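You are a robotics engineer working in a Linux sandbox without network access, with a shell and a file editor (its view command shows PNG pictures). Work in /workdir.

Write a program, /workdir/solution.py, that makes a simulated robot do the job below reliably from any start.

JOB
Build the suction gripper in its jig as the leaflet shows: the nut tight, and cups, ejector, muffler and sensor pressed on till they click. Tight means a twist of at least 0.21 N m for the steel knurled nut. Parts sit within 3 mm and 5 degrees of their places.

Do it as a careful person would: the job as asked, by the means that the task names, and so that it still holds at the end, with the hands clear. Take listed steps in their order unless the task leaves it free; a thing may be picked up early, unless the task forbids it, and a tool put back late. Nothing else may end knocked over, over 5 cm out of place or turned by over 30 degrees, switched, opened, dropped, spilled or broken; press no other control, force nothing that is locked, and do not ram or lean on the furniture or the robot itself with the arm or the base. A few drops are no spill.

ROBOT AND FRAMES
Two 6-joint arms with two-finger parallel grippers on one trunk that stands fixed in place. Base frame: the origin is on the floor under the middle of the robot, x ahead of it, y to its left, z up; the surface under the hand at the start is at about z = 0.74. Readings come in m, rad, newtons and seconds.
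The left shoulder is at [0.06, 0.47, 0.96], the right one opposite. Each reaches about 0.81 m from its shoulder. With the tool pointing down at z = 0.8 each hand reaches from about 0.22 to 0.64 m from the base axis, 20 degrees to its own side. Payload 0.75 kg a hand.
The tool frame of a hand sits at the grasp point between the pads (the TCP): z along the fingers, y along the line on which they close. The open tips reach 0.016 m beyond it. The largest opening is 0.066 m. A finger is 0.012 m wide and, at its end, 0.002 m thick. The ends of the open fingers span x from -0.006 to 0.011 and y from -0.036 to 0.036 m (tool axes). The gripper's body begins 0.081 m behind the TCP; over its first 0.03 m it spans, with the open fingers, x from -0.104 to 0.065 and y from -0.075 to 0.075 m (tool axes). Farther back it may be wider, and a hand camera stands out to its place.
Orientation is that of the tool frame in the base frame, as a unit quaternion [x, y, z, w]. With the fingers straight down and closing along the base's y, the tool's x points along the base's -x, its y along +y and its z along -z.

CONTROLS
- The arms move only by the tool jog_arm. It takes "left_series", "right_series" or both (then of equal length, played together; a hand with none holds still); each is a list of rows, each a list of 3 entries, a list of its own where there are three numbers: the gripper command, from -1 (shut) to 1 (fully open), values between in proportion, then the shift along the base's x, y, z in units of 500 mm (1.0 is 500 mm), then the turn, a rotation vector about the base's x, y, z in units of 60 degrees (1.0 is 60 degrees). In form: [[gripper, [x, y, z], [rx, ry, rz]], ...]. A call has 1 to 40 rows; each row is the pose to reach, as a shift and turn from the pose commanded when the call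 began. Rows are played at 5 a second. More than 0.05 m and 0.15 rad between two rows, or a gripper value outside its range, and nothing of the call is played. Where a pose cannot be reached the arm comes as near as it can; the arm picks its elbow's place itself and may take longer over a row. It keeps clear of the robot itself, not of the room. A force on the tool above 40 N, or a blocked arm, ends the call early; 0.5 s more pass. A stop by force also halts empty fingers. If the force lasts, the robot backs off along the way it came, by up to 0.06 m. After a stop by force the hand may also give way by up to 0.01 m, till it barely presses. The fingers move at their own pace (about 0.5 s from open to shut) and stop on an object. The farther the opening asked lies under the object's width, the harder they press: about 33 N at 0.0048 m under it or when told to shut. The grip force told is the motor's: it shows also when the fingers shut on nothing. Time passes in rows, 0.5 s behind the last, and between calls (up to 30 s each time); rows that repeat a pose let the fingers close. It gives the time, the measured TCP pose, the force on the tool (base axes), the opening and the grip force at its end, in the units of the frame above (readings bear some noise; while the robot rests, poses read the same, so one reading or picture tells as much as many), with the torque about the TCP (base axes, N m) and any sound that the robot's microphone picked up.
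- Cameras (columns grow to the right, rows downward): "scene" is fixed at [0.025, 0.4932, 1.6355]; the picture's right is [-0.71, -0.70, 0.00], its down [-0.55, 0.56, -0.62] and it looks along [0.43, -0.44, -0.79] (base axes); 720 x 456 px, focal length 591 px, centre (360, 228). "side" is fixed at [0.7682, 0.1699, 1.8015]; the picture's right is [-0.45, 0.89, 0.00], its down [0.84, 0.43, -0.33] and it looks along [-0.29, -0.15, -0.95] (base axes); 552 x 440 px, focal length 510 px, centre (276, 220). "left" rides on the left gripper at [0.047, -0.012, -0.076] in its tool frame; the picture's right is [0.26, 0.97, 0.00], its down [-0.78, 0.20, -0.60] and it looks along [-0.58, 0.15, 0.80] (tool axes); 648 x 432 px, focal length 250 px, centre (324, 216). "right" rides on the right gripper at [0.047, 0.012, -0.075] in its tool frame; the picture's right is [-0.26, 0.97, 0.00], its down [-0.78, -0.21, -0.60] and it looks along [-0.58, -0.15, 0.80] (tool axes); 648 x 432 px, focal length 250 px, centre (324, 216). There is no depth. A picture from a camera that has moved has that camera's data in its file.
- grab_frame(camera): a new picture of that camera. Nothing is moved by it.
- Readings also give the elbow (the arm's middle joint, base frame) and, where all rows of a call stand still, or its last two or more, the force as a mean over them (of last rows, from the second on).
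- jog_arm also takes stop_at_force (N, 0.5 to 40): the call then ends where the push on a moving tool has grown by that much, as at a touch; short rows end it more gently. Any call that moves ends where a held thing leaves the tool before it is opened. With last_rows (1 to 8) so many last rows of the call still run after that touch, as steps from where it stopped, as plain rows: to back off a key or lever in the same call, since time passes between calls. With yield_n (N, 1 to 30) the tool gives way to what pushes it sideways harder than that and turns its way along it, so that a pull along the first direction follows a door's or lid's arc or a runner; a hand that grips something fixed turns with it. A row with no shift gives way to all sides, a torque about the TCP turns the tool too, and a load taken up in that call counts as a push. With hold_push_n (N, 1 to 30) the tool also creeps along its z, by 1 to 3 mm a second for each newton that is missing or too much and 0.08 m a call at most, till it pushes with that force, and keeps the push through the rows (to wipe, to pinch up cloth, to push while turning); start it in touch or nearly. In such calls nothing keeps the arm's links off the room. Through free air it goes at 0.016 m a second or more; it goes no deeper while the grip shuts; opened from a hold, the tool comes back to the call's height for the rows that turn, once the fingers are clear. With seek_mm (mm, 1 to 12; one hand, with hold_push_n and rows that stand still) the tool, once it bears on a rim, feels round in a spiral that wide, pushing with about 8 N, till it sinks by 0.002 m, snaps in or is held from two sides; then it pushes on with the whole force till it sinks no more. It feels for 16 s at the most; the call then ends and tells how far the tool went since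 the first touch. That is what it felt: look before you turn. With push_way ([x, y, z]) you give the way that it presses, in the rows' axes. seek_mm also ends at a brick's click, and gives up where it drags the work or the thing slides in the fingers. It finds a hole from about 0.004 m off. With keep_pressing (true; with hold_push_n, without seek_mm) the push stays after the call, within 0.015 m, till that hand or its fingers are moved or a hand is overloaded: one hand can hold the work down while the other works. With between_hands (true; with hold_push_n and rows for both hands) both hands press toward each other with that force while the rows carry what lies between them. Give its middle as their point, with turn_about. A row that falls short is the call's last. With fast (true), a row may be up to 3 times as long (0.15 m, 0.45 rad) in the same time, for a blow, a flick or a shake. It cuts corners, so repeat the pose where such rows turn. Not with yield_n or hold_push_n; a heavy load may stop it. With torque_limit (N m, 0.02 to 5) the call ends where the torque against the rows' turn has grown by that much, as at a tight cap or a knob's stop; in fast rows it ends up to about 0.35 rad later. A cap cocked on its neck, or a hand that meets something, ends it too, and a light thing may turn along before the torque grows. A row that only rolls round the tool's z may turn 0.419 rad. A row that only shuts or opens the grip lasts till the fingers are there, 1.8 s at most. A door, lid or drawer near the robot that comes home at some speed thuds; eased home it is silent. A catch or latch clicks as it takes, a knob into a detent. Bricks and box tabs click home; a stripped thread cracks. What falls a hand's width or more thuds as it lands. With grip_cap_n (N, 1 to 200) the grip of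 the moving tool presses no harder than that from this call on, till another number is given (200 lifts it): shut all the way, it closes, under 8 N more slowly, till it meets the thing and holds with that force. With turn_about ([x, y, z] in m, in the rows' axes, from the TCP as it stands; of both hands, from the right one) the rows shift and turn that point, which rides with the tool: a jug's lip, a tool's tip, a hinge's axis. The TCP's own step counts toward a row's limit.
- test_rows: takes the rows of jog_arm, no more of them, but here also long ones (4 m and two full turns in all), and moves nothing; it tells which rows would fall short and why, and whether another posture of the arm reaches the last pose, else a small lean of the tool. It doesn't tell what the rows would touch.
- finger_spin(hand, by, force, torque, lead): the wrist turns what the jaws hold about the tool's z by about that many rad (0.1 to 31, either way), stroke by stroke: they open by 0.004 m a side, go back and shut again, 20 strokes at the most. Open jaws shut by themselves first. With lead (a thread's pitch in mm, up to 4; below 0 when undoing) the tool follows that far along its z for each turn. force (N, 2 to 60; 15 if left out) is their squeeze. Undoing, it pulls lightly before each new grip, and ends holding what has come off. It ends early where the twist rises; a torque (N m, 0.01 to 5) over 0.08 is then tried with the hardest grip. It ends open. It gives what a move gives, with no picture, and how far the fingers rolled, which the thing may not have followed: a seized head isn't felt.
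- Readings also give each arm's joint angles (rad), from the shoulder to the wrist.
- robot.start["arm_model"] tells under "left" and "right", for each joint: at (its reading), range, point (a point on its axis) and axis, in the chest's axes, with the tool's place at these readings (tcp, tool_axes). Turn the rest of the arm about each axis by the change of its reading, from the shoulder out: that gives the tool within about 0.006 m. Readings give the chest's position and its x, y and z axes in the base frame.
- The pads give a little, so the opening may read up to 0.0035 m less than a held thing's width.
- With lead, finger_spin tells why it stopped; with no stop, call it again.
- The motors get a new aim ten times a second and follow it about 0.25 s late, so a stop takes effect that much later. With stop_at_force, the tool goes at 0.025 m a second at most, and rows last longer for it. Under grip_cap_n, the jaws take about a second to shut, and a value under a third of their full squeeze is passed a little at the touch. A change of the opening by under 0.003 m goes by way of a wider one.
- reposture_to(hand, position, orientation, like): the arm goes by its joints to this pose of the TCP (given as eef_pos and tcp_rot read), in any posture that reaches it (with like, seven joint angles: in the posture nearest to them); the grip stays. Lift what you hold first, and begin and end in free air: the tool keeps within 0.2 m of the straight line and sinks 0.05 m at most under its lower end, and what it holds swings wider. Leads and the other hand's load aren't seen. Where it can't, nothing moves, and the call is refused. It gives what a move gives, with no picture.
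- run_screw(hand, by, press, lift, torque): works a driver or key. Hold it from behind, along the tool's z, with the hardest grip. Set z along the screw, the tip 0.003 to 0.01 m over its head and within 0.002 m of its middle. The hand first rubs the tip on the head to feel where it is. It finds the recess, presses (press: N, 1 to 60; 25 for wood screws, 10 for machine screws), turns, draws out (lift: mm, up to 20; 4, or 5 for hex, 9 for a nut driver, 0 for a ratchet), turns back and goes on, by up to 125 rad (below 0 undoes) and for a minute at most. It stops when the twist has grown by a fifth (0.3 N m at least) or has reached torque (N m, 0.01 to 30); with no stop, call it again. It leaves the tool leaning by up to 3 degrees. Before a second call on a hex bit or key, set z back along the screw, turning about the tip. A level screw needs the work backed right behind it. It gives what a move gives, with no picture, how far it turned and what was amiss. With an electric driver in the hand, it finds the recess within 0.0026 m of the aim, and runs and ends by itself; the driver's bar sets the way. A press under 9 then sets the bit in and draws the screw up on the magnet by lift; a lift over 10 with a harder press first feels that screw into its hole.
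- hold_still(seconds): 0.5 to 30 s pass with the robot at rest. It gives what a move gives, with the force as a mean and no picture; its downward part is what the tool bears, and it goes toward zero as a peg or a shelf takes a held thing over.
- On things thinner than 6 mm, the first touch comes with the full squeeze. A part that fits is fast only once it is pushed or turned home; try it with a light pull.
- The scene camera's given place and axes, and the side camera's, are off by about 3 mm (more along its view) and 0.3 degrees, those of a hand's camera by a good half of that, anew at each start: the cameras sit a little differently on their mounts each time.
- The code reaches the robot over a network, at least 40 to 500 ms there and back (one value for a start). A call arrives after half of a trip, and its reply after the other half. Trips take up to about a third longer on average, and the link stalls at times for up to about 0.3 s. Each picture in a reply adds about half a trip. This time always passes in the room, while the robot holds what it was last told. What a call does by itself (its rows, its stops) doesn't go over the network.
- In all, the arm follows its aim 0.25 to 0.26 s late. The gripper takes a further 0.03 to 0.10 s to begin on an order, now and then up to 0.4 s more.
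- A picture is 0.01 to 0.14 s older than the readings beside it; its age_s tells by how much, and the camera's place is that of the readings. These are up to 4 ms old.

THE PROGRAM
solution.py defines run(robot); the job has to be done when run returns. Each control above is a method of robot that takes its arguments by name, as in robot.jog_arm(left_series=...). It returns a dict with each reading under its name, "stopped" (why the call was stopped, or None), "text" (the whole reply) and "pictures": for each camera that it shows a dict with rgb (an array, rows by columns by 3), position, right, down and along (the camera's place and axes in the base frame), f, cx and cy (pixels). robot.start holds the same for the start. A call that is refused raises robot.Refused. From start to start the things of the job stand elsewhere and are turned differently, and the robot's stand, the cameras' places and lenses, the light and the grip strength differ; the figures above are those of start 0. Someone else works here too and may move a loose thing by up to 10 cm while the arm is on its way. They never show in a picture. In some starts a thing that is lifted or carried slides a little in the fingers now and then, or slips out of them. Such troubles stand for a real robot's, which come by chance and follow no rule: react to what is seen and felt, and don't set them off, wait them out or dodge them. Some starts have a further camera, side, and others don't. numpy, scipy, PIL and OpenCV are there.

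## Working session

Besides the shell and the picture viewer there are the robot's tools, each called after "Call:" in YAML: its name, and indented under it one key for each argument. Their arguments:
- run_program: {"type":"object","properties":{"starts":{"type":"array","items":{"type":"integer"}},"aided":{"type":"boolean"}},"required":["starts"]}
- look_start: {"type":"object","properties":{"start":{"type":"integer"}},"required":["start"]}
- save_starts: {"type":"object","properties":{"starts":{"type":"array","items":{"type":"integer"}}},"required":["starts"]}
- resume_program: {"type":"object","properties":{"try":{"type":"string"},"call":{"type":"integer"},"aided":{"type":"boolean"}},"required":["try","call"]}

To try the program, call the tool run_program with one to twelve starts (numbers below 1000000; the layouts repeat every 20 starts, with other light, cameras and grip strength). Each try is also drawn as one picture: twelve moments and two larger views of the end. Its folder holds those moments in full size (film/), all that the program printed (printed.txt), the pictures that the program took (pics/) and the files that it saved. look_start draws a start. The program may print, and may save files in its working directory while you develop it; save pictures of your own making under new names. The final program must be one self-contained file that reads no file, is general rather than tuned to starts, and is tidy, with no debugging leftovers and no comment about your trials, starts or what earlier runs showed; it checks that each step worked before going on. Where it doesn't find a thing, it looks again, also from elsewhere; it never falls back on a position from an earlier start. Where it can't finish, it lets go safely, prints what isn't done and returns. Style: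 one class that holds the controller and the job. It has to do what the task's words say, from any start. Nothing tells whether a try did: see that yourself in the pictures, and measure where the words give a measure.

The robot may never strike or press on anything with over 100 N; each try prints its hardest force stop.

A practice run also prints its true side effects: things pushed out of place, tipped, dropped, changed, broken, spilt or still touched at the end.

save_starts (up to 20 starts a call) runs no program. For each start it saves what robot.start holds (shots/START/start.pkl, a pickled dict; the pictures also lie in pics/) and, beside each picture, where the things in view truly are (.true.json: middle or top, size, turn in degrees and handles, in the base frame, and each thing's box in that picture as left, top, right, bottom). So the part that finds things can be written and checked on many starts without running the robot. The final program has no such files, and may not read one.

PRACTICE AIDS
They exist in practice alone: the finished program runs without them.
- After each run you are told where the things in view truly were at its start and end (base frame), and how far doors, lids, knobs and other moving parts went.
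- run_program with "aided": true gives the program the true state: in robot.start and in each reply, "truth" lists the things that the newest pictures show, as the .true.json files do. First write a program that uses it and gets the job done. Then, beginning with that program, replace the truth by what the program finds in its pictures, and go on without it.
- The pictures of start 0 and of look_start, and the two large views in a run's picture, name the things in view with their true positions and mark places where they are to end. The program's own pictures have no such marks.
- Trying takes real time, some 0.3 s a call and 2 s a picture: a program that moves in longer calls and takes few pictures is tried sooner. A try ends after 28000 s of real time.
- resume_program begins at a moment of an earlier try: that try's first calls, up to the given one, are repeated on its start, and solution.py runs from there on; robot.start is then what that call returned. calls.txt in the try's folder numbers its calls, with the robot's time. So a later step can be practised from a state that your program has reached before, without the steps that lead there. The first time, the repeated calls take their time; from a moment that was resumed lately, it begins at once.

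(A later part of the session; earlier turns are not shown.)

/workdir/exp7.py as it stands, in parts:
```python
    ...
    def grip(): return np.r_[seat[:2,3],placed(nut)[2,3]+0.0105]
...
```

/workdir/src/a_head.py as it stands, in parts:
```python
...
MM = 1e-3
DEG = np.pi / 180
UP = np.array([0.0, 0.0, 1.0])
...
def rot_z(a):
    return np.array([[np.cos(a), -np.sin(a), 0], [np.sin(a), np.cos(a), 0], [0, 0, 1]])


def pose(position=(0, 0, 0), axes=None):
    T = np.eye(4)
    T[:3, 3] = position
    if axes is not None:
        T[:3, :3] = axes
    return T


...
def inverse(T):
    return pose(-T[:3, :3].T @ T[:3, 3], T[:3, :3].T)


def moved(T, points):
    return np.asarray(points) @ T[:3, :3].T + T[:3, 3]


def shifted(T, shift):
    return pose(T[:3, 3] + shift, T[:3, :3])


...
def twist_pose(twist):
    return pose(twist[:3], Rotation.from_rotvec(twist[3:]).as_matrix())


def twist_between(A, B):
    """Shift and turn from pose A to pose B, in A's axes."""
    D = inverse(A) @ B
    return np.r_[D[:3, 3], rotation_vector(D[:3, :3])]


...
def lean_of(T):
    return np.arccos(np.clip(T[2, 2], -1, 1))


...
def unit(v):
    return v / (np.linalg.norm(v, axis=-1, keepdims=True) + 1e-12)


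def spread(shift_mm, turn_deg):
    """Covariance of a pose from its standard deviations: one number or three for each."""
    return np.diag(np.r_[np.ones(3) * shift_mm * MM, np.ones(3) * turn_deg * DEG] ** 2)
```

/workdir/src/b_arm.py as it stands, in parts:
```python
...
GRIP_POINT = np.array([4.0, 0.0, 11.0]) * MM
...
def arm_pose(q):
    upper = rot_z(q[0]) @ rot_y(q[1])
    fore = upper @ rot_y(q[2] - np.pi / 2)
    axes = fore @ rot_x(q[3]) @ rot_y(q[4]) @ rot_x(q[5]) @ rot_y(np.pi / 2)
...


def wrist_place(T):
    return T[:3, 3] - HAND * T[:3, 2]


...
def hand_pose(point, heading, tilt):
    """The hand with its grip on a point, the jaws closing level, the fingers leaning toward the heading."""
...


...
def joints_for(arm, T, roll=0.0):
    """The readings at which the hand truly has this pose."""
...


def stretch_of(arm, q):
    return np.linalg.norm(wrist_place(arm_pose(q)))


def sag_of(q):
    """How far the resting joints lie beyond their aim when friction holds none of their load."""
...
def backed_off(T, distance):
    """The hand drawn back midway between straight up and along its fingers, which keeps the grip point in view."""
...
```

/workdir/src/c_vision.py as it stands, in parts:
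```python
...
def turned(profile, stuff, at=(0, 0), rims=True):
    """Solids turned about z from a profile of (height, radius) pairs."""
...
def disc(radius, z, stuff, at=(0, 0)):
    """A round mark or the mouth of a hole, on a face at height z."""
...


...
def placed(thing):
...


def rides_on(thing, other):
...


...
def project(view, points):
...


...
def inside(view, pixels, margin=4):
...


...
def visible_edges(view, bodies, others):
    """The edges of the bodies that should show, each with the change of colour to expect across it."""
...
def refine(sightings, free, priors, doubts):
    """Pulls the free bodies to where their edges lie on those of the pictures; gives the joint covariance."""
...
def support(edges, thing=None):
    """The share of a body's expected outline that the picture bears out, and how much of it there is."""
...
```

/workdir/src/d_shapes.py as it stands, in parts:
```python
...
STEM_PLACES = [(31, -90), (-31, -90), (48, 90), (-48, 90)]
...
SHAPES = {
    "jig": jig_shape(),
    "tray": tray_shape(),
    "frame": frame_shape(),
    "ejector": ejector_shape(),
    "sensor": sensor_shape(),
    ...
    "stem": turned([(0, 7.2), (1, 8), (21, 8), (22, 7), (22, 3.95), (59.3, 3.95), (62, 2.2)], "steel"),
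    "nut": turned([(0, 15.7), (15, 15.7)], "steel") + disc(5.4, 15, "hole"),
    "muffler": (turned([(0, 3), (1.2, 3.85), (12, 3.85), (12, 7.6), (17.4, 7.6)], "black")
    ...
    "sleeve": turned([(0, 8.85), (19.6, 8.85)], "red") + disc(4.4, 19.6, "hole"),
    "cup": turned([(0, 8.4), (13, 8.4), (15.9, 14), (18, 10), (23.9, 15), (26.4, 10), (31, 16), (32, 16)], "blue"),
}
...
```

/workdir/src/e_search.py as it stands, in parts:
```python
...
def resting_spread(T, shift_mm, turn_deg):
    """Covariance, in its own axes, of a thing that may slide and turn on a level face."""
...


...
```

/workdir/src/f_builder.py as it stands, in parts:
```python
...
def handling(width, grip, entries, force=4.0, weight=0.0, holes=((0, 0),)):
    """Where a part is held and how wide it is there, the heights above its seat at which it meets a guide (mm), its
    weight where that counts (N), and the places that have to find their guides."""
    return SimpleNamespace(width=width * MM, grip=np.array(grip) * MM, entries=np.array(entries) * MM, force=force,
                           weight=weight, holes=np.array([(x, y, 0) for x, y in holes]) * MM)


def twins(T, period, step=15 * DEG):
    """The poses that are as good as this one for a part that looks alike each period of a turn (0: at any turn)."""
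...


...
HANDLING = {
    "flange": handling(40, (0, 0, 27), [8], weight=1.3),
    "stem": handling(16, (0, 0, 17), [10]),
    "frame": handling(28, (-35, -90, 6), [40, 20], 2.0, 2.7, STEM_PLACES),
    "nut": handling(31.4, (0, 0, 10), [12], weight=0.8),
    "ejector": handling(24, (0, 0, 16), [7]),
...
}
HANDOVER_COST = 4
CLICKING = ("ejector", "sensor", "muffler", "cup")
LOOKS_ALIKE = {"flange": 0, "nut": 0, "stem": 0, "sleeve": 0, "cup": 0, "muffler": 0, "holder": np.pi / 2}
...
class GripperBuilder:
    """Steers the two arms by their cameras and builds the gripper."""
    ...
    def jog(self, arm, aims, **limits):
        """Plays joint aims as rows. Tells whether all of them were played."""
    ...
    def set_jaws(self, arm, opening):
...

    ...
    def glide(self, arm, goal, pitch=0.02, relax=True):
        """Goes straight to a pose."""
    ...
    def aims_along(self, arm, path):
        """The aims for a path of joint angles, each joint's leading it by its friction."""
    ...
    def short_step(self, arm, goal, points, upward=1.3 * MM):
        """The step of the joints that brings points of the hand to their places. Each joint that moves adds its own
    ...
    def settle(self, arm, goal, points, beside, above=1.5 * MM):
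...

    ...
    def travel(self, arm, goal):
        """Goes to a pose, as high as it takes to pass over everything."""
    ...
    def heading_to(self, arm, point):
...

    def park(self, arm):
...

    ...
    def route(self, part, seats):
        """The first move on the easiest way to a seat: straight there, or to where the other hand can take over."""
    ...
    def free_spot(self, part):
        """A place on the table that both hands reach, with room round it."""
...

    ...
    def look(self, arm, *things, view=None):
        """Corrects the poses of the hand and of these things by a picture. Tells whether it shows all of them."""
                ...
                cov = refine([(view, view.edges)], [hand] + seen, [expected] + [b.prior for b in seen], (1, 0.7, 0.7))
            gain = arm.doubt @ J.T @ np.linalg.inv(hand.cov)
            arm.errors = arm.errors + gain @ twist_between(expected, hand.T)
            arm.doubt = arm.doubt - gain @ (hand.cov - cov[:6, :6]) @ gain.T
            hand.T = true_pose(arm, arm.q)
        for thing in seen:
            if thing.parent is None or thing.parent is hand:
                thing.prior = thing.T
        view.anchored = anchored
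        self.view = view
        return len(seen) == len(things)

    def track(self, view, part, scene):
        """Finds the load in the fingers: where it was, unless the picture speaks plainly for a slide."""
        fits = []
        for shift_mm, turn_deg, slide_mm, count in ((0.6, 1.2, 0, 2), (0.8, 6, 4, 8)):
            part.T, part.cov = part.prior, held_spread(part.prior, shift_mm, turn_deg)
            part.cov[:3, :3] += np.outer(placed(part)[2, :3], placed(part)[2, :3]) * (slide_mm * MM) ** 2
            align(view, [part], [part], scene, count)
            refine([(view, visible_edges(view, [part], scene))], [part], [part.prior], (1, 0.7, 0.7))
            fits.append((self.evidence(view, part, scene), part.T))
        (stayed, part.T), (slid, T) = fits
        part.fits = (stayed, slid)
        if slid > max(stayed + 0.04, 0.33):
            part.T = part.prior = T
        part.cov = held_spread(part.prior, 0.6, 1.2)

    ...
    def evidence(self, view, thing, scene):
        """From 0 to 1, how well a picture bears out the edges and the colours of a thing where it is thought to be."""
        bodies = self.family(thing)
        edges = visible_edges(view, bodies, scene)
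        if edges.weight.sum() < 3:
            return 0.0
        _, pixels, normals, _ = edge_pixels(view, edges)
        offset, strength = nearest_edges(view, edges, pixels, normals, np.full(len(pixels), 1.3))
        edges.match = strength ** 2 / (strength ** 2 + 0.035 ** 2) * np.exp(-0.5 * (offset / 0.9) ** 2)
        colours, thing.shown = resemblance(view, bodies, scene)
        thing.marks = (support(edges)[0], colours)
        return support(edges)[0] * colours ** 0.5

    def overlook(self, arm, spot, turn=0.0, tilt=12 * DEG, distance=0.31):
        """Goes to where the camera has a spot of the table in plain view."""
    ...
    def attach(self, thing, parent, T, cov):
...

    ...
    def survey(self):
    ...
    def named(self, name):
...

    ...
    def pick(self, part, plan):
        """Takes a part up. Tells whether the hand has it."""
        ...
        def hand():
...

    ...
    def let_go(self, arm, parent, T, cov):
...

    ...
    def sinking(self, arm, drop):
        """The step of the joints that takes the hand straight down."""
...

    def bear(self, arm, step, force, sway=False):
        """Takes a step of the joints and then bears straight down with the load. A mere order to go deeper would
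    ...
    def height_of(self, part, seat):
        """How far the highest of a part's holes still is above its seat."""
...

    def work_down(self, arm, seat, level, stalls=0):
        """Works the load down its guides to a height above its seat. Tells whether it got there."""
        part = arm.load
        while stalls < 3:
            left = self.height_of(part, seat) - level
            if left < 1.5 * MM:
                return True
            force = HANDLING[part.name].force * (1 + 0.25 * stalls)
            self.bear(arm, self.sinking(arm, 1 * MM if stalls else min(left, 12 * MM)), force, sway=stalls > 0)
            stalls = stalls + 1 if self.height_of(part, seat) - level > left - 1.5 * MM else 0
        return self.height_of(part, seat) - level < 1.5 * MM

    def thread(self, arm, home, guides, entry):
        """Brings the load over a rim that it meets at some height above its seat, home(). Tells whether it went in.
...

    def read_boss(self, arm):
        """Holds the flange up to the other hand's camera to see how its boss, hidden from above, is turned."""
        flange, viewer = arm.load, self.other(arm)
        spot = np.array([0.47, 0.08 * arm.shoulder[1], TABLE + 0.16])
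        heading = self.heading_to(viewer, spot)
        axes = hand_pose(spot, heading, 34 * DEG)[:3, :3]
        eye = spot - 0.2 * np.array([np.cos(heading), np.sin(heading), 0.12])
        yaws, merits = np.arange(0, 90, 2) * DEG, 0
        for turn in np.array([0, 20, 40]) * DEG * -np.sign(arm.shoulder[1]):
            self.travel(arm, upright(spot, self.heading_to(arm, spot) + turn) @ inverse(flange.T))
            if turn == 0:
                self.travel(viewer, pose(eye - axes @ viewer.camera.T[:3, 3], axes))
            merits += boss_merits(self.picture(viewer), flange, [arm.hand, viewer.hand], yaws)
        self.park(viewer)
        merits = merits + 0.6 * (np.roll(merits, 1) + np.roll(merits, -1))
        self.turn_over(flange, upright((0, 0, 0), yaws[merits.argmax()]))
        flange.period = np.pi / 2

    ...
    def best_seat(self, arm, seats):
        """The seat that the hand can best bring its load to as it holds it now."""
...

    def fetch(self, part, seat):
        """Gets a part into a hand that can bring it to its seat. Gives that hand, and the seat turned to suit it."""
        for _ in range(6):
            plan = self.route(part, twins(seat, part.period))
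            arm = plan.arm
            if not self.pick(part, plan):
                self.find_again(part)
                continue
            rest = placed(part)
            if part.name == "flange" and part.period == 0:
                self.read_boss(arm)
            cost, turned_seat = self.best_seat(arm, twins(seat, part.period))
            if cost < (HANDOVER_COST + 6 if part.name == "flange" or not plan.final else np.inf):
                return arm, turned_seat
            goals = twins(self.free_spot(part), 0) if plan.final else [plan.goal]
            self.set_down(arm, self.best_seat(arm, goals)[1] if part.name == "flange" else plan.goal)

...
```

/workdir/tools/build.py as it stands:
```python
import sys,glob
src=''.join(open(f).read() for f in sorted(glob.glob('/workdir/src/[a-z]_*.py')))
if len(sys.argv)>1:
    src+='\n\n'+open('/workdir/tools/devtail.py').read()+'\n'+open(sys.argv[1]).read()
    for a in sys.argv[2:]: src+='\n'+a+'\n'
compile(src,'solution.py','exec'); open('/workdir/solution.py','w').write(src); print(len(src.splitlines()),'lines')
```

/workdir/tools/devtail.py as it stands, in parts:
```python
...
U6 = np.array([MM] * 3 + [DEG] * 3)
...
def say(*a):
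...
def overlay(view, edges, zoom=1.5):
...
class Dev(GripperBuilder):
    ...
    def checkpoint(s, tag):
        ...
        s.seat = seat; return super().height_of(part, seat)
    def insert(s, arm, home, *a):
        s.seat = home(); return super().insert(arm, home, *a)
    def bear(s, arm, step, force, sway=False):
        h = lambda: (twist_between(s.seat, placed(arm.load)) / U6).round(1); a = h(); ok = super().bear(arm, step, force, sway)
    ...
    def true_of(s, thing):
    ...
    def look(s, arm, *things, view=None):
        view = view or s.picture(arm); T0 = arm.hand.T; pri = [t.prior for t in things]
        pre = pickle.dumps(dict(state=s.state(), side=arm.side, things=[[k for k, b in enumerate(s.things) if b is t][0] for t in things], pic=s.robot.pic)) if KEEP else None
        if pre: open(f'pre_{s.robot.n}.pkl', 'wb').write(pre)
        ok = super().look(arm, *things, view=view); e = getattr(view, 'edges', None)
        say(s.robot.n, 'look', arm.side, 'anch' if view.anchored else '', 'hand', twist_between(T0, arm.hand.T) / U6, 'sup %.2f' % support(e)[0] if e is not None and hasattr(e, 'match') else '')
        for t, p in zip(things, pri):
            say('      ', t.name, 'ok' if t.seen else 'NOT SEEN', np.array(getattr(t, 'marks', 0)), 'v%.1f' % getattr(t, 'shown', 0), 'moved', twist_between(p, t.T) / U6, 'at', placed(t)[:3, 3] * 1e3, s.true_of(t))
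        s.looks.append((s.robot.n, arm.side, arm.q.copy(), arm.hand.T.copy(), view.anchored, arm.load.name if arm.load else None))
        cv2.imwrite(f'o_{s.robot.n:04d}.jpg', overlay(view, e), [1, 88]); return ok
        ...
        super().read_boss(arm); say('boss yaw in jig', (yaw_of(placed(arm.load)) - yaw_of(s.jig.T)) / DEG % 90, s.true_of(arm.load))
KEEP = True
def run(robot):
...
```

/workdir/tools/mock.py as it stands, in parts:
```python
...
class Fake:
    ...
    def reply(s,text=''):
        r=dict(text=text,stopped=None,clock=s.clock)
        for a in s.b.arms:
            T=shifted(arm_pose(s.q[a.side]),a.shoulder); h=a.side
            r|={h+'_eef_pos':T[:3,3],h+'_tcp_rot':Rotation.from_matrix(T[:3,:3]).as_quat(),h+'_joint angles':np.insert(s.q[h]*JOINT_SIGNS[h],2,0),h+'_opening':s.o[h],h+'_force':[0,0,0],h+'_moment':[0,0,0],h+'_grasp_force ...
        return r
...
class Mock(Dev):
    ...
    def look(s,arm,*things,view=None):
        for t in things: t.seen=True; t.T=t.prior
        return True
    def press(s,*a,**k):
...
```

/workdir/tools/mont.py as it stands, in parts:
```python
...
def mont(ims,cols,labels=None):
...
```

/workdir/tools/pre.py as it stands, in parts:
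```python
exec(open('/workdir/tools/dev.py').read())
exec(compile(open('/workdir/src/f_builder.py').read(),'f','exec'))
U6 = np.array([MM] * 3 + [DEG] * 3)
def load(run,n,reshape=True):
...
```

View /workdir/v/a.png

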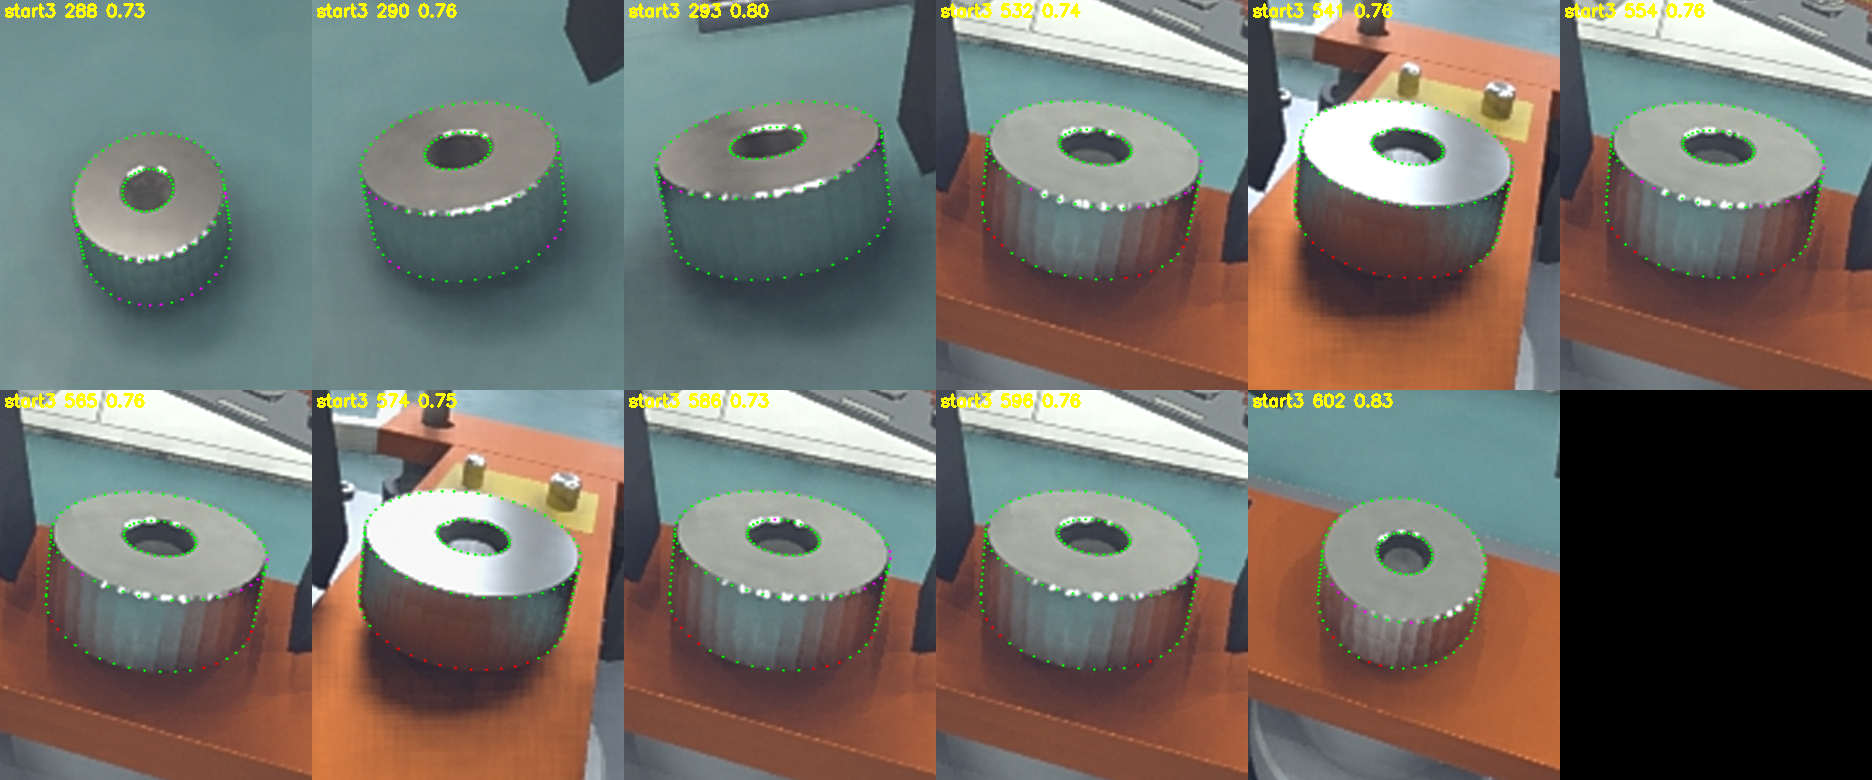

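```bash
cd /workdir && cp -r src /tmp/src_025 && python3 - <<'E'
import re
p='/workdir/src/d_shapes.py'; s=open(p).read()
s=s.replace('''"nut": turned([(0, 15.7), (15, 15.7)], "steel") + disc(5.4, 15, "hole"),''','''"nut": (turned([(0, 9), (3.5, 9)], "hole", rims=False) + turned([(3.55, 15.9), (14.8, 15.9)], "steel")
            + disc(5.35, 14.8, "hole")),''')
open(p,'w').write(s)
p='/workdir/src/b_arm.py'; s=open(p).read()
s=s.replace('''def stretch_of(arm, q):
    return np.linalg.norm(wrist_place(arm_pose(q)))


''','')
open(p,'w').write(s)
p='/workdir/src/f_builder.py'; s=open(p).read()
s=s.replace('''        view.anchored = anchored
        self.view = view
''','').replace('''        part.fits = (stayed, slid)
''','').replace('''        thing.marks = (support(edges)[0], colours)
''','')
s=s.replace('''"nut": handling(31.4, (0, 0, 10), [12], weight=0.8),''','''"nut": handling(31.6, (0, 0, 10), [3.5], weight=0.8),''')
s=s.replace('''    return SimpleNamespace(width=width * MM, grip=np.array(grip) * MM, entries=np.array(entries) * MM, force=force,
                           weight=weight, holes=np.array([(x, y, 0) for x, y in holes]) * MM)''','''    return SimpleNamespace(width=width * MM, grip=np.array(grip) * MM, entries=np.array(entries) * MM, force=force,
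                           weight=weight, holes=np.array([(x, y, 0) for x, y in holes]) * MM,
                           slack=min(3, entries[-1] / 2) * MM)''')
s=s.replace('''HANDOVER_COST = 4
''','''# The leaflet's steps: a part, what it sits on, and where in that thing's axes (mm). The nut is set on its thread.
LEAFLET = ([("flange", "jig", (0, 0, 10))] + [("stem", "jig", (*at, 22)) for at in STEM_PLACES]
           + [("frame", "jig", (0, 0, 44)), ("nut", "jig", (0, 0, 60.5)), ("ejector", "frame", (0, 52, 8)),
              ("sensor", "frame", (0, -52, 8)), ("muffler", "ejector", (6, 0, 13))]
           + [(name, "jig", (*at, z)) for name, z in (("sleeve", 52), ("cup", 72)) for at in STEM_PLACES])
NUT_HOME, NUT_TILT, STROKE, TIGHT = 52 * MM, 32 * DEG, 45 * DEG, 0.21
HANDOVER_COST = 4
''')
a=s.index('    def work_down('); b=s.index('    def read_boss(')
s=s[:a]+'''    def work_down(self, arm, seat, stalls):
        """Works the load down its guides till it is home or stuck."""
        part = arm.load
        how = HANDLING[part.name]
        while stalls < 3 and not self.clicked:
            left = self.height_of(part, seat)
            if left < (how.slack if stalls else 1.5 * MM):
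                return
            drop = 1 * MM if stalls else min(left, 12 * MM)
            self.bear(arm, self.sinking(arm, drop), how.force * (1 + 0.25 * stalls), sway=stalls > 0)
            stalls = stalls + 1 if self.height_of(part, seat) > left - 1.5 * MM else 0

    def land(self, arm, guides, seat, entry, attempt):
        """Sets the load on a rim at some height above seat(). A touch swings the leaning hand outward, and friction
        locks it against going back, so it lands a little short; each further attempt lands a little elsewhere."""
        part = arm.load
        how = HANDLING[part.name]
        outward = unit(arm.hand.T[:3, 2] * [1, 1, 0])
        spiral = 0.6 * attempt ** 0.5 * np.array([1.3 * np.cos(2.4 * attempt), 0.8 * np.sin(2.4 * attempt)])
        aside = ((spiral[0] - 1.2) * outward + spiral[1] * np.cross(UP, outward)) * MM

        def over(height):
            return shifted(seat(), (entry + height) * UP + aside) @ inverse(part.T)

        self.glide(arm, over(5 * MM), 0.005)
        self.look(arm, *guides, part)
        holes = moved(part.T, how.holes)
        self.settle(arm, over(5 * MM), holes, 1.3 * MM, 3.5 * MM)
        self.bear(arm, self.short_step(arm, over(-3 * MM), holes, 2 * MM), 0.6 * how.force)
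        short = (seat()[:3, 3] - placed(part)[:3, 3]) @ outward
        if self.height_of(part, seat()) > entry - 1 * MM and short > 0.5 * MM:
            self.bear(arm, self.sinking(arm, 5 * MM), 0.3 * how.force)

    def insert(self, arm, base, place):
        """Threads the load into its guides and brings it home at a place on a base. Tells whether it got there."""
        part, guides = arm.load, [] if base is self.jig else [base]
        how = HANDLING[part.name]

        def seat():
            return placed(base) @ place

        entry = how.entries[0]
        self.travel(arm, backed_off(shifted(seat(), entry * UP) @ inverse(part.T), 0.04))
        self.look(arm, *guides, part)
        self.clicked = False
        for attempt in range(12):
            self.land(arm, guides, seat, entry, attempt)
            self.work_down(arm, seat(), int(self.height_of(part, seat()) > entry - 2.5 * MM))
            self.look(arm, *guides, part)
            height = self.height_of(part, seat())
            if part.name not in CLICKING:
                if height < how.slack:
                    return True
            elif self.clicked or (height < entry - 3 * MM and self.press(arm)):
                return True
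            entry = how.entries[how.entries > height - 4 * MM].min(initial=how.entries[0])
        self.glide(arm, shifted(arm.hand.T, (how.entries[0] + 0.01 - height) * UP), 0.005)
        return False

    def press(self, arm):
        """Pushes the load straight down, harder and harder. Tells whether it clicked."""
        for force in range(5, 21, 3):
            if self.clicked or not self.bear(arm, self.sinking(arm, 1 * MM), force):
                break
        return self.clicked

'''+s[b:]
a=s.index('    def fetch(')
s=s[:a]+'''    def put_aside(self, arm):
        """Stands the load on a free spot of the table."""
        goal = self.best_seat(arm, twins(self.free_spot(arm.load), 0))[1]
        if goal is None:
            raise RuntimeError(f"the {arm.load.name} cannot be put down")
        self.set_down(arm, goal)

    def fetch(self, part, seat):
        """Gets a part into a hand that can bring it to its seat. Gives that hand, and the seat turned to suit it."""
        for _ in range(8):
            plan = self.route(part, twins(seat, part.period))
            arm = plan.arm
            if not self.pick(part, plan):
                self.find_again(part)
                continue
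            if part.name == "flange" and part.period == 0:
                self.read_boss(arm)
            cost, turned_seat = self.best_seat(arm, twins(seat, part.period))
            if cost < (HANDOVER_COST + 6 if part.name == "flange" or not plan.final else np.inf):
                return arm, turned_seat
            if plan.final or part.name == "flange":
                self.put_aside(arm)
            else:
                self.set_down(arm, plan.goal)
        raise RuntimeError(f"the {part.name} could not be taken up")

    def release(self, arm, base, place):
        """Lets go of the load on its seat. Tells whether it is home: it has clicked, or a picture shows it there."""
        part = arm.load
        self.let_go(arm, base, place, spread([1, 1, 3], [2.5, 2.5, 2 if part.period else 0.1]))
        for turn in (0, 30, -30):
            if turn:
                self.overlook(arm, placed(part)[:3, 3], turn * DEG, 25 * DEG, 0.22)
            seen = self.look(arm, part)
            off = twist_between(place, part.T)
            if part.name in CLICKING or (seen and np.linalg.norm(off[:3]) < 3 * MM and lean_of(part.T) < 5 * DEG):
                off = off * [0.5, 0.5, 0, 0, 0, 0.5] * (part.name == "frame")
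                self.attach(part, base, place @ twist_pose(off), spread([0.5, 0.5, 0.1], [0.1, 0.1, 0.4]))
                return True
        return False

    def fit(self, part, base, at):
        """Puts a part on its seat, which lies at a place in the axes of another thing."""
        for _ in range(5):
            try:
                arm, seat = self.fetch(part, placed(base) @ pose(np.array(at) * MM))
                place = inverse(placed(base)) @ seat
                if not self.insert(arm, base, place):
                    self.put_aside(arm)
                elif self.release(arm, base, place):
                    return
            except RuntimeError:
                if any(arm.load for arm in self.arms):
                    raise
                self.find_again(part)
        raise RuntimeError(f"the {part.name} would not go on")

    # ------------------------------------------------------------ the nut

    def on_nut(self, arm, nut, turn):
        """The hand's pose on the nut, at a turn from the middle of its stroke."""
        point = moved(self.jig.T, [0, 0, nut.T[2, 3] + 10.5 * MM])
        return hand_pose(point, self.heading_to(arm, point) + turn, NUT_TILT)

    def swing(self, arm, nut, start, end, stepwise=False):
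        """Swings the leaning hand round the nut's axis. Step by step, it gives the twists that it reads on the way."""
        path = [arm.q]
        for turn in np.linspace(start, end, int(abs(end - start) / (3 * DEG if stepwise else 0.11)) + 2)[1:]:
            path.append(joints_for(arm, self.on_nut(arm, nut, turn), path[-1][3]))
        aims = self.aims_along(arm, path)
        calls, twists = [[aim] for aim in aims[2:]] if stepwise else [aims + aims[-1:]], []
        for rows in calls:
            twists.append(self.reply[f"{arm.side}_moment"][2] if arm.sure and self.jog(arm, rows) else np.nan)
        return np.array(twists)

    def turn_nut(self, arm, nut, reach, stepwise=False):
        """One stroke on the nut, from a turn to its opposite, with the hardest grip."""
        width = HANDLING["nut"].width
        nut.prior = pose(nut.T[2, 3] * UP)
        self.look(arm, nut)
        self.settle(arm, self.on_nut(arm, nut, reach), [GRIP_POINT], 2 * MM, 2 * MM)
        self.set_jaws(arm, 0)
        held = abs(arm.opening - width) < 4 * MM
        twists = self.swing(arm, nut, reach, -reach, stepwise) if held else None
        self.set_jaws(arm, width + 0.012)
        if not held:
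            raise RuntimeError("the nut is not on its stud")
        return twists

    def nut_twist(self, arm, nut):
        """The twist that the nut withstands: what the arm reads on it beyond what it reads swinging free."""
        reach = 18 * DEG
        self.swing(arm, nut, -STROKE, reach)
        free = self.swing(arm, nut, reach, -reach, stepwise=True)
        self.swing(arm, nut, -reach, reach)
        twists = self.turn_nut(arm, nut, reach, stepwise=True) - free
        return twists[np.isfinite(twists)].max(initial=0)

    def tighten(self, nut):
        """Runs the nut down onto the frame and tightens it. No hand reaches it upright, so it leans and swings."""
        arm, rest = self.left, nut.cov
        self.park(self.right)
        nut.cov, arm.jaws = spread([0.4, 0.4, 2], [1, 1, 0.1]), HANDLING["nut"].width + 0.012
        for stroke in range(45):
            if stroke == 0 or not arm.sure:
                self.travel(arm, backed_off(self.on_nut(arm, nut, STROKE), 0.04))
                self.look(arm, nut)
                self.glide(arm, self.on_nut(arm, nut, STROKE), 0.006)
            self.turn_nut(arm, nut, STROKE)
            if nut.T[2, 3] - NUT_HOME > (0.5 * MM if stroke < 25 else 2 * MM):
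                self.swing(arm, nut, -STROKE, STROKE)
            elif self.nut_twist(arm, nut) < 1.35 * TIGHT:
                self.swing(arm, nut, -18 * DEG, STROKE)
            else:
                self.glide(arm, backed_off(arm.hand.T, 0.05), 0.012)
                return self.attach(nut, self.jig, pose(NUT_HOME * UP), rest)
        self.glide(arm, backed_off(arm.hand.T, 0.05), 0.012)
        raise RuntimeError("the nut did not come tight")

    # ------------------------------------------------------------ the whole job

    def do_step(self, name, base, at):
        part = next(part for part in self.named(name) if not rides_on(part, self.jig))
        self.fit(part, self.named(base)[0], at)
        if name == "nut":
            self.tighten(part)

    def stand_back(self):
        """Puts down whatever is held and takes both hands out of the way."""
        for arm in sorted(self.arms, key=lambda arm: arm.parked):
            if arm.load:
                self.put_aside(arm)
            self.park(arm)

    def build(self):
        steps = list(LEAFLET)
        try:
            self.survey()
            while steps:
                self.do_step(*steps[0])
                steps.pop(0)
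        except (RuntimeError, self.robot.Refused) as trouble:
            print(f"Stopped: {trouble}. Not done: {', '.join(step[0] for step in steps)}.")
        self.stand_back()


def run(robot):
    GripperBuilder(robot).build()
'''
open(p,'w').write(s)

p='/workdir/tools/devtail.py'; s=open(p).read()
s=s.replace('''    def insert(s, arm, home, *a):
        s.seat = home(); return super().insert(arm, home, *a)
''','''    def insert(s, arm, base, place):
        s.seat = placed(base) @ place; part = arm.load; s.tries = 0; ok = super().insert(arm, base, place)
        H = arm.hand.T; h = rot_z(np.arctan2(-H[0, 1], H[1, 1]))
        say('note insert', part.name, arm.side, ok, 'tries', s.tries, 'end', (h.T @ (placed(part)[:3, 3] - (placed(base) @ place)[:3, 3]) * 1e3).round(1), 'lean', round(lean_of(placed(part)) / DEG, 1), 'call', s.robot.n); return ok
    def land(s, arm, guides, seat, *a):
        s.seat = seat(); s.tries += 1; return super().land(arm, guides, seat, *a)
    def set_down(s, arm, goal):
        s.seat = goal; super().set_down(arm, goal)
    def release(s, arm, base, place):
        part = arm.load; ok = super().release(arm, base, place); say('note release', part.name, ok, s.last); return ok
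    def find_again(s, part):
        say('note find_again', part.name, 'call', s.robot.n, traceback.format_exc().strip().split('\\n')[-1], s.true_of(part))
        if FINDCP: s.checkpoint('lost')
        super().find_again(part); say('note found', placed(part)[:3, 3] * 1e3, 'lean', round(lean_of(placed(part)) / DEG), s.true_of(part))
    def nut_twist(s, arm, nut):
        t = super().nut_twist(arm, nut); say('note twist', round(t, 2), 'height', round((nut.T[2, 3] - NUT_HOME) * 1e3, 1), 'call', s.robot.n); return t
    def swing(s, arm, nut, a, b, stepwise=False):
        t = super().swing(arm, nut, a, b, stepwise); say(s.robot.n, 'swing', round(b / DEG), t, 'F', s.reply[arm.side + '_force']); return t
    def evidence(s, view, thing, scene):
        e = super().evidence(view, thing, scene); thing.marks = e; return e
''')
s=s.replace("e = getattr(view, 'edges', None)\n","e = getattr(view, 'edges', None); view.anchored = e is not None and any(b is s.jig for b in e.bodies)\n")
s=s.replace("""        for t, p in zip(things, pri):
""","""        for t, p in zip(things, pri):
            s.last = ('seen' if t.seen else 'NOT SEEN', round(getattr(t, 'marks', 0), 2), (twist_between(p, t.T) / U6).round(1))
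""")
s=s.replace("np.array(getattr(t, 'marks', 0))","np.array([getattr(t, 'marks', 0)])").replace("KEEP = True","KEEP = True; FINDCP = True")
open(p,'w').write(s)
E
cat > exp5.py <<'E'
def job(b):
    todo=getattr(b,'todo',0)
    for t in b.things: t.shape=SHAPES[t.name]
    def step(k,f):
        if todo<=k<STOP and k not in SKIP: f(); b.todo=k+1; b.checkpoint(f'{k}')
    step(0,b.survey)
    for k,s in enumerate(LEAFLET): step(k+1,lambda:b.do_step(*s))
    b.stand_back(); print('done')
STOP=99
SKIP=()
E
python3 - <<'E'
p='/workdir/tools/mock.py'; s=open(p).read()
s=s.replace("""        for t in things: t.seen=True; t.T=t.prior
""","""        s.last=''
        for t in things:
            t.seen=True; t.T=t.prior
            if t.name=='nut' and t.parent is s.jig and t.cov[0,0]<0.2e-6: t.T=pose(max(NUT_HOME,t.T[2,3]-0.001)*UP)
""").replace("h+'_moment':[0,0,0]","h+'_moment':[0,0,0.5*(a.jaws==0)]")
open(p,'w').write(s)
E
python3 tools/build.py exp5.py && time python3 tools/mock.py runs/025_start3/cp_44.pkl 2>&1 | cut -c1-150 | grep -v "^route" | tail -60
```

```text
1820 lines
##### runs/025_start3/cp_44.pkl
note insert flange left True tries 1 end [-2.3 -0.5  1.3] lean 0.3 call 57
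note release flange True 
=== 1 60 clock 48 cpu 1
note insert stem right True tries 1 end [-4.8  0.3 -6.6] lean 1.1 call 86
note release stem True 
=== 2 89 clock 121 cpu 4
note insert stem right True tries 1 end [-6.5  0.1 -7.6] lean 1.3 call 115
note release stem True 
=== 3 118 clock 197 cpu 6
note insert stem left True tries 1 end [-6.6  0.2 -8.1] lean 1.4 call 130
note release stem True 
=== 4 133 clock 235 cpu 6
note insert stem left True tries 1 end [-5.7 -0.2 -6. ] lean 1.2 call 145
note release stem True 
=== 5 148 clock 271 cpu 7
note insert frame right True tries 1 end [-5.8 -4.3 -7.2] lean 1.9 call 162
note release frame True 
=== 6 165 clock 317 cpu 7
note insert nut right True tries 1 end [-2.3  0.1 -3.9] lean 0.5 call 177
note release nut True 
note twist 0.5 height 0.0 call 238
=== 7 239 clock 484 cpu 10
note insert ejector left True tries 1 end [-4.9  3.7 -9.7] lean 1.6 call 262
note release ejector True 
=== 8 265 clock 556 cpu 11
note insert sensor right True tries 1 end [ -5.1  -3.5 -11.7] lean 1.8 call 290
note release sensor True 
=== 9 293 clock 625 cpu 15
note insert muffler left True tries 1 end [-11.7  -1.2 -19.6] lean 3.0 call 318
note release muffler True 
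=== 10 321 clock 699 cpu 17
note insert sleeve right True tries 1 end [-10.1   1.   -8.9] lean 2.7 call 348
note release sleeve True 
=== 11 351 clock 776 cpu 20
note insert sleeve right True tries 1 end [-9.4  0.3 -7.6] lean 2.4 call 376
note release sleeve True 
=== 12 379 clock 851 cpu 22
note insert sleeve left True tries 1 end [-10.    0.5  -7.9] lean 2.4 call 390
note release sleeve True 
=== 13 393 clock 890 cpu 23
note insert sleeve left True tries 1 end [-8.4 -0.6 -6.1] lean 2.2 call 405
note release sleeve True 
=== 14 408 clock 928 cpu 23
note insert cup right True tries 1 end [-11.4   1.2 -21.5] lean 3.1 call 433
note release cup True 
=== 15 436 clock 999 cpu 25
note insert cup right True tries 1 end [-10.7   0.3 -18.6] lean 2.8 call 460
note release cup True 
=== 16 463 clock 1071 cpu 28
note insert cup left True tries 1 end [-10.4   0.6 -19. ] lean 2.6 call 475
note release cup True 
=== 17 478 clock 1110 cpu 28
note insert cup left True tries 1 end [ -9.1  -0.7 -15.1] lean 2.4 call 490
note release cup True 
=== 18 493 clock 1149 cpu 29
done
real	0m29.279s
user	0m28.514s
sys	0m0.178s
```

```bash
cd /workdir && cat > /tmp/c1.py <<'E'
exec(open('/workdir/tools/dims2.py').read())
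import re,glob
ims=[];labs=[]
c=[]
for run in ('025_start7','025_start3','025_start12'):
    for f in glob.glob(f'/workdir/runs/{run}/pre_*.pkl'):
        n=int(re.findall(r'pre_(\d+)',f)[0]); p=pickle.load(open(f,'rb'))
        if p['side']!='left' or n<45: continue
        b,arm,th,view=load(run,n)
        if not any(t.name=='tray' for t in th): continue
        for k,cup in enumerate(b.named('cup')):
            px,d=project(view,moved(placed(cup),[0,0,0.016]))
            if inside(view,px[None],50)[0] and 0.05<d<0.16: c.append((float(d),run,n,k))
c.sort(); print(len(c),c[:14])
for d,run,n,k in c[:12]:
    b,arm,th,view=load(run,n); b.look(arm,*th,view=view); cup=b.named('cup')[k]
    e=visible_edges(view,[cup],b.things+[arm.hand]); cup.cov=resting_spread(cup.T,2,0.1); refine([(view,e)],[cup],[cup.T],(2,1,0.7,0.7))
    ctr=project(view,moved(placed(cup),[0,0,0.016]))[0]
    ims.append(overlay(view,e,3,(ctr,130,130))); labs.append(f'{run[4:]} {n} %.2f'%support(e)[0])
cv2.imwrite('/workdir/v/a.png',mont(ims,4,labs))
E
python3 /tmp/c1.py
```

```text
4 [(0.08065836954113562, '025_start7', 478, 0), (0.08093329255168166, '025_start7', 476, 0), (0.09634368965091947, '025_start7', 474, 0), (0.13671068749586263, '025_start7', 472, 0)]
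```

View /workdir/v/a.png

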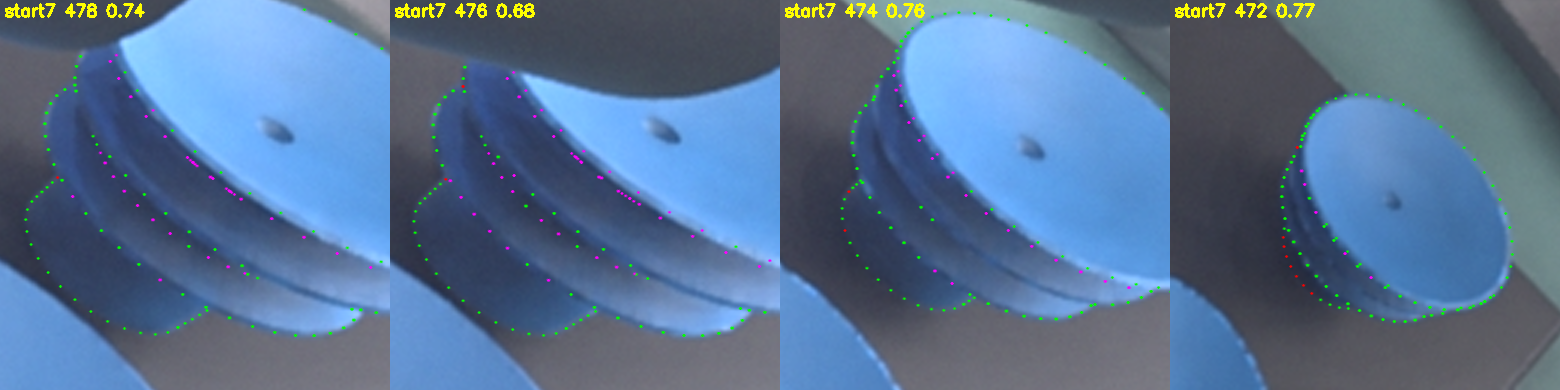

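```bash
cd /workdir && sed -i 's/(26.4, 10), (31, 16), (32, 16)\], "blue")/(26.4, 10), (31, 15.6), (32, 15.6)], "blue")/' src/d_shapes.py && grep -n '"cup"' src/d_shapes.py && python3 tools/build.py exp5.py
```

```text
75:    "cup": turned([(0, 8.4), (13, 8.4), (15.9, 14), (18, 10), (23.9, 15), (26.4, 10), (31, 15.6), (32, 15.6)], "blue"),
1820 lines
```

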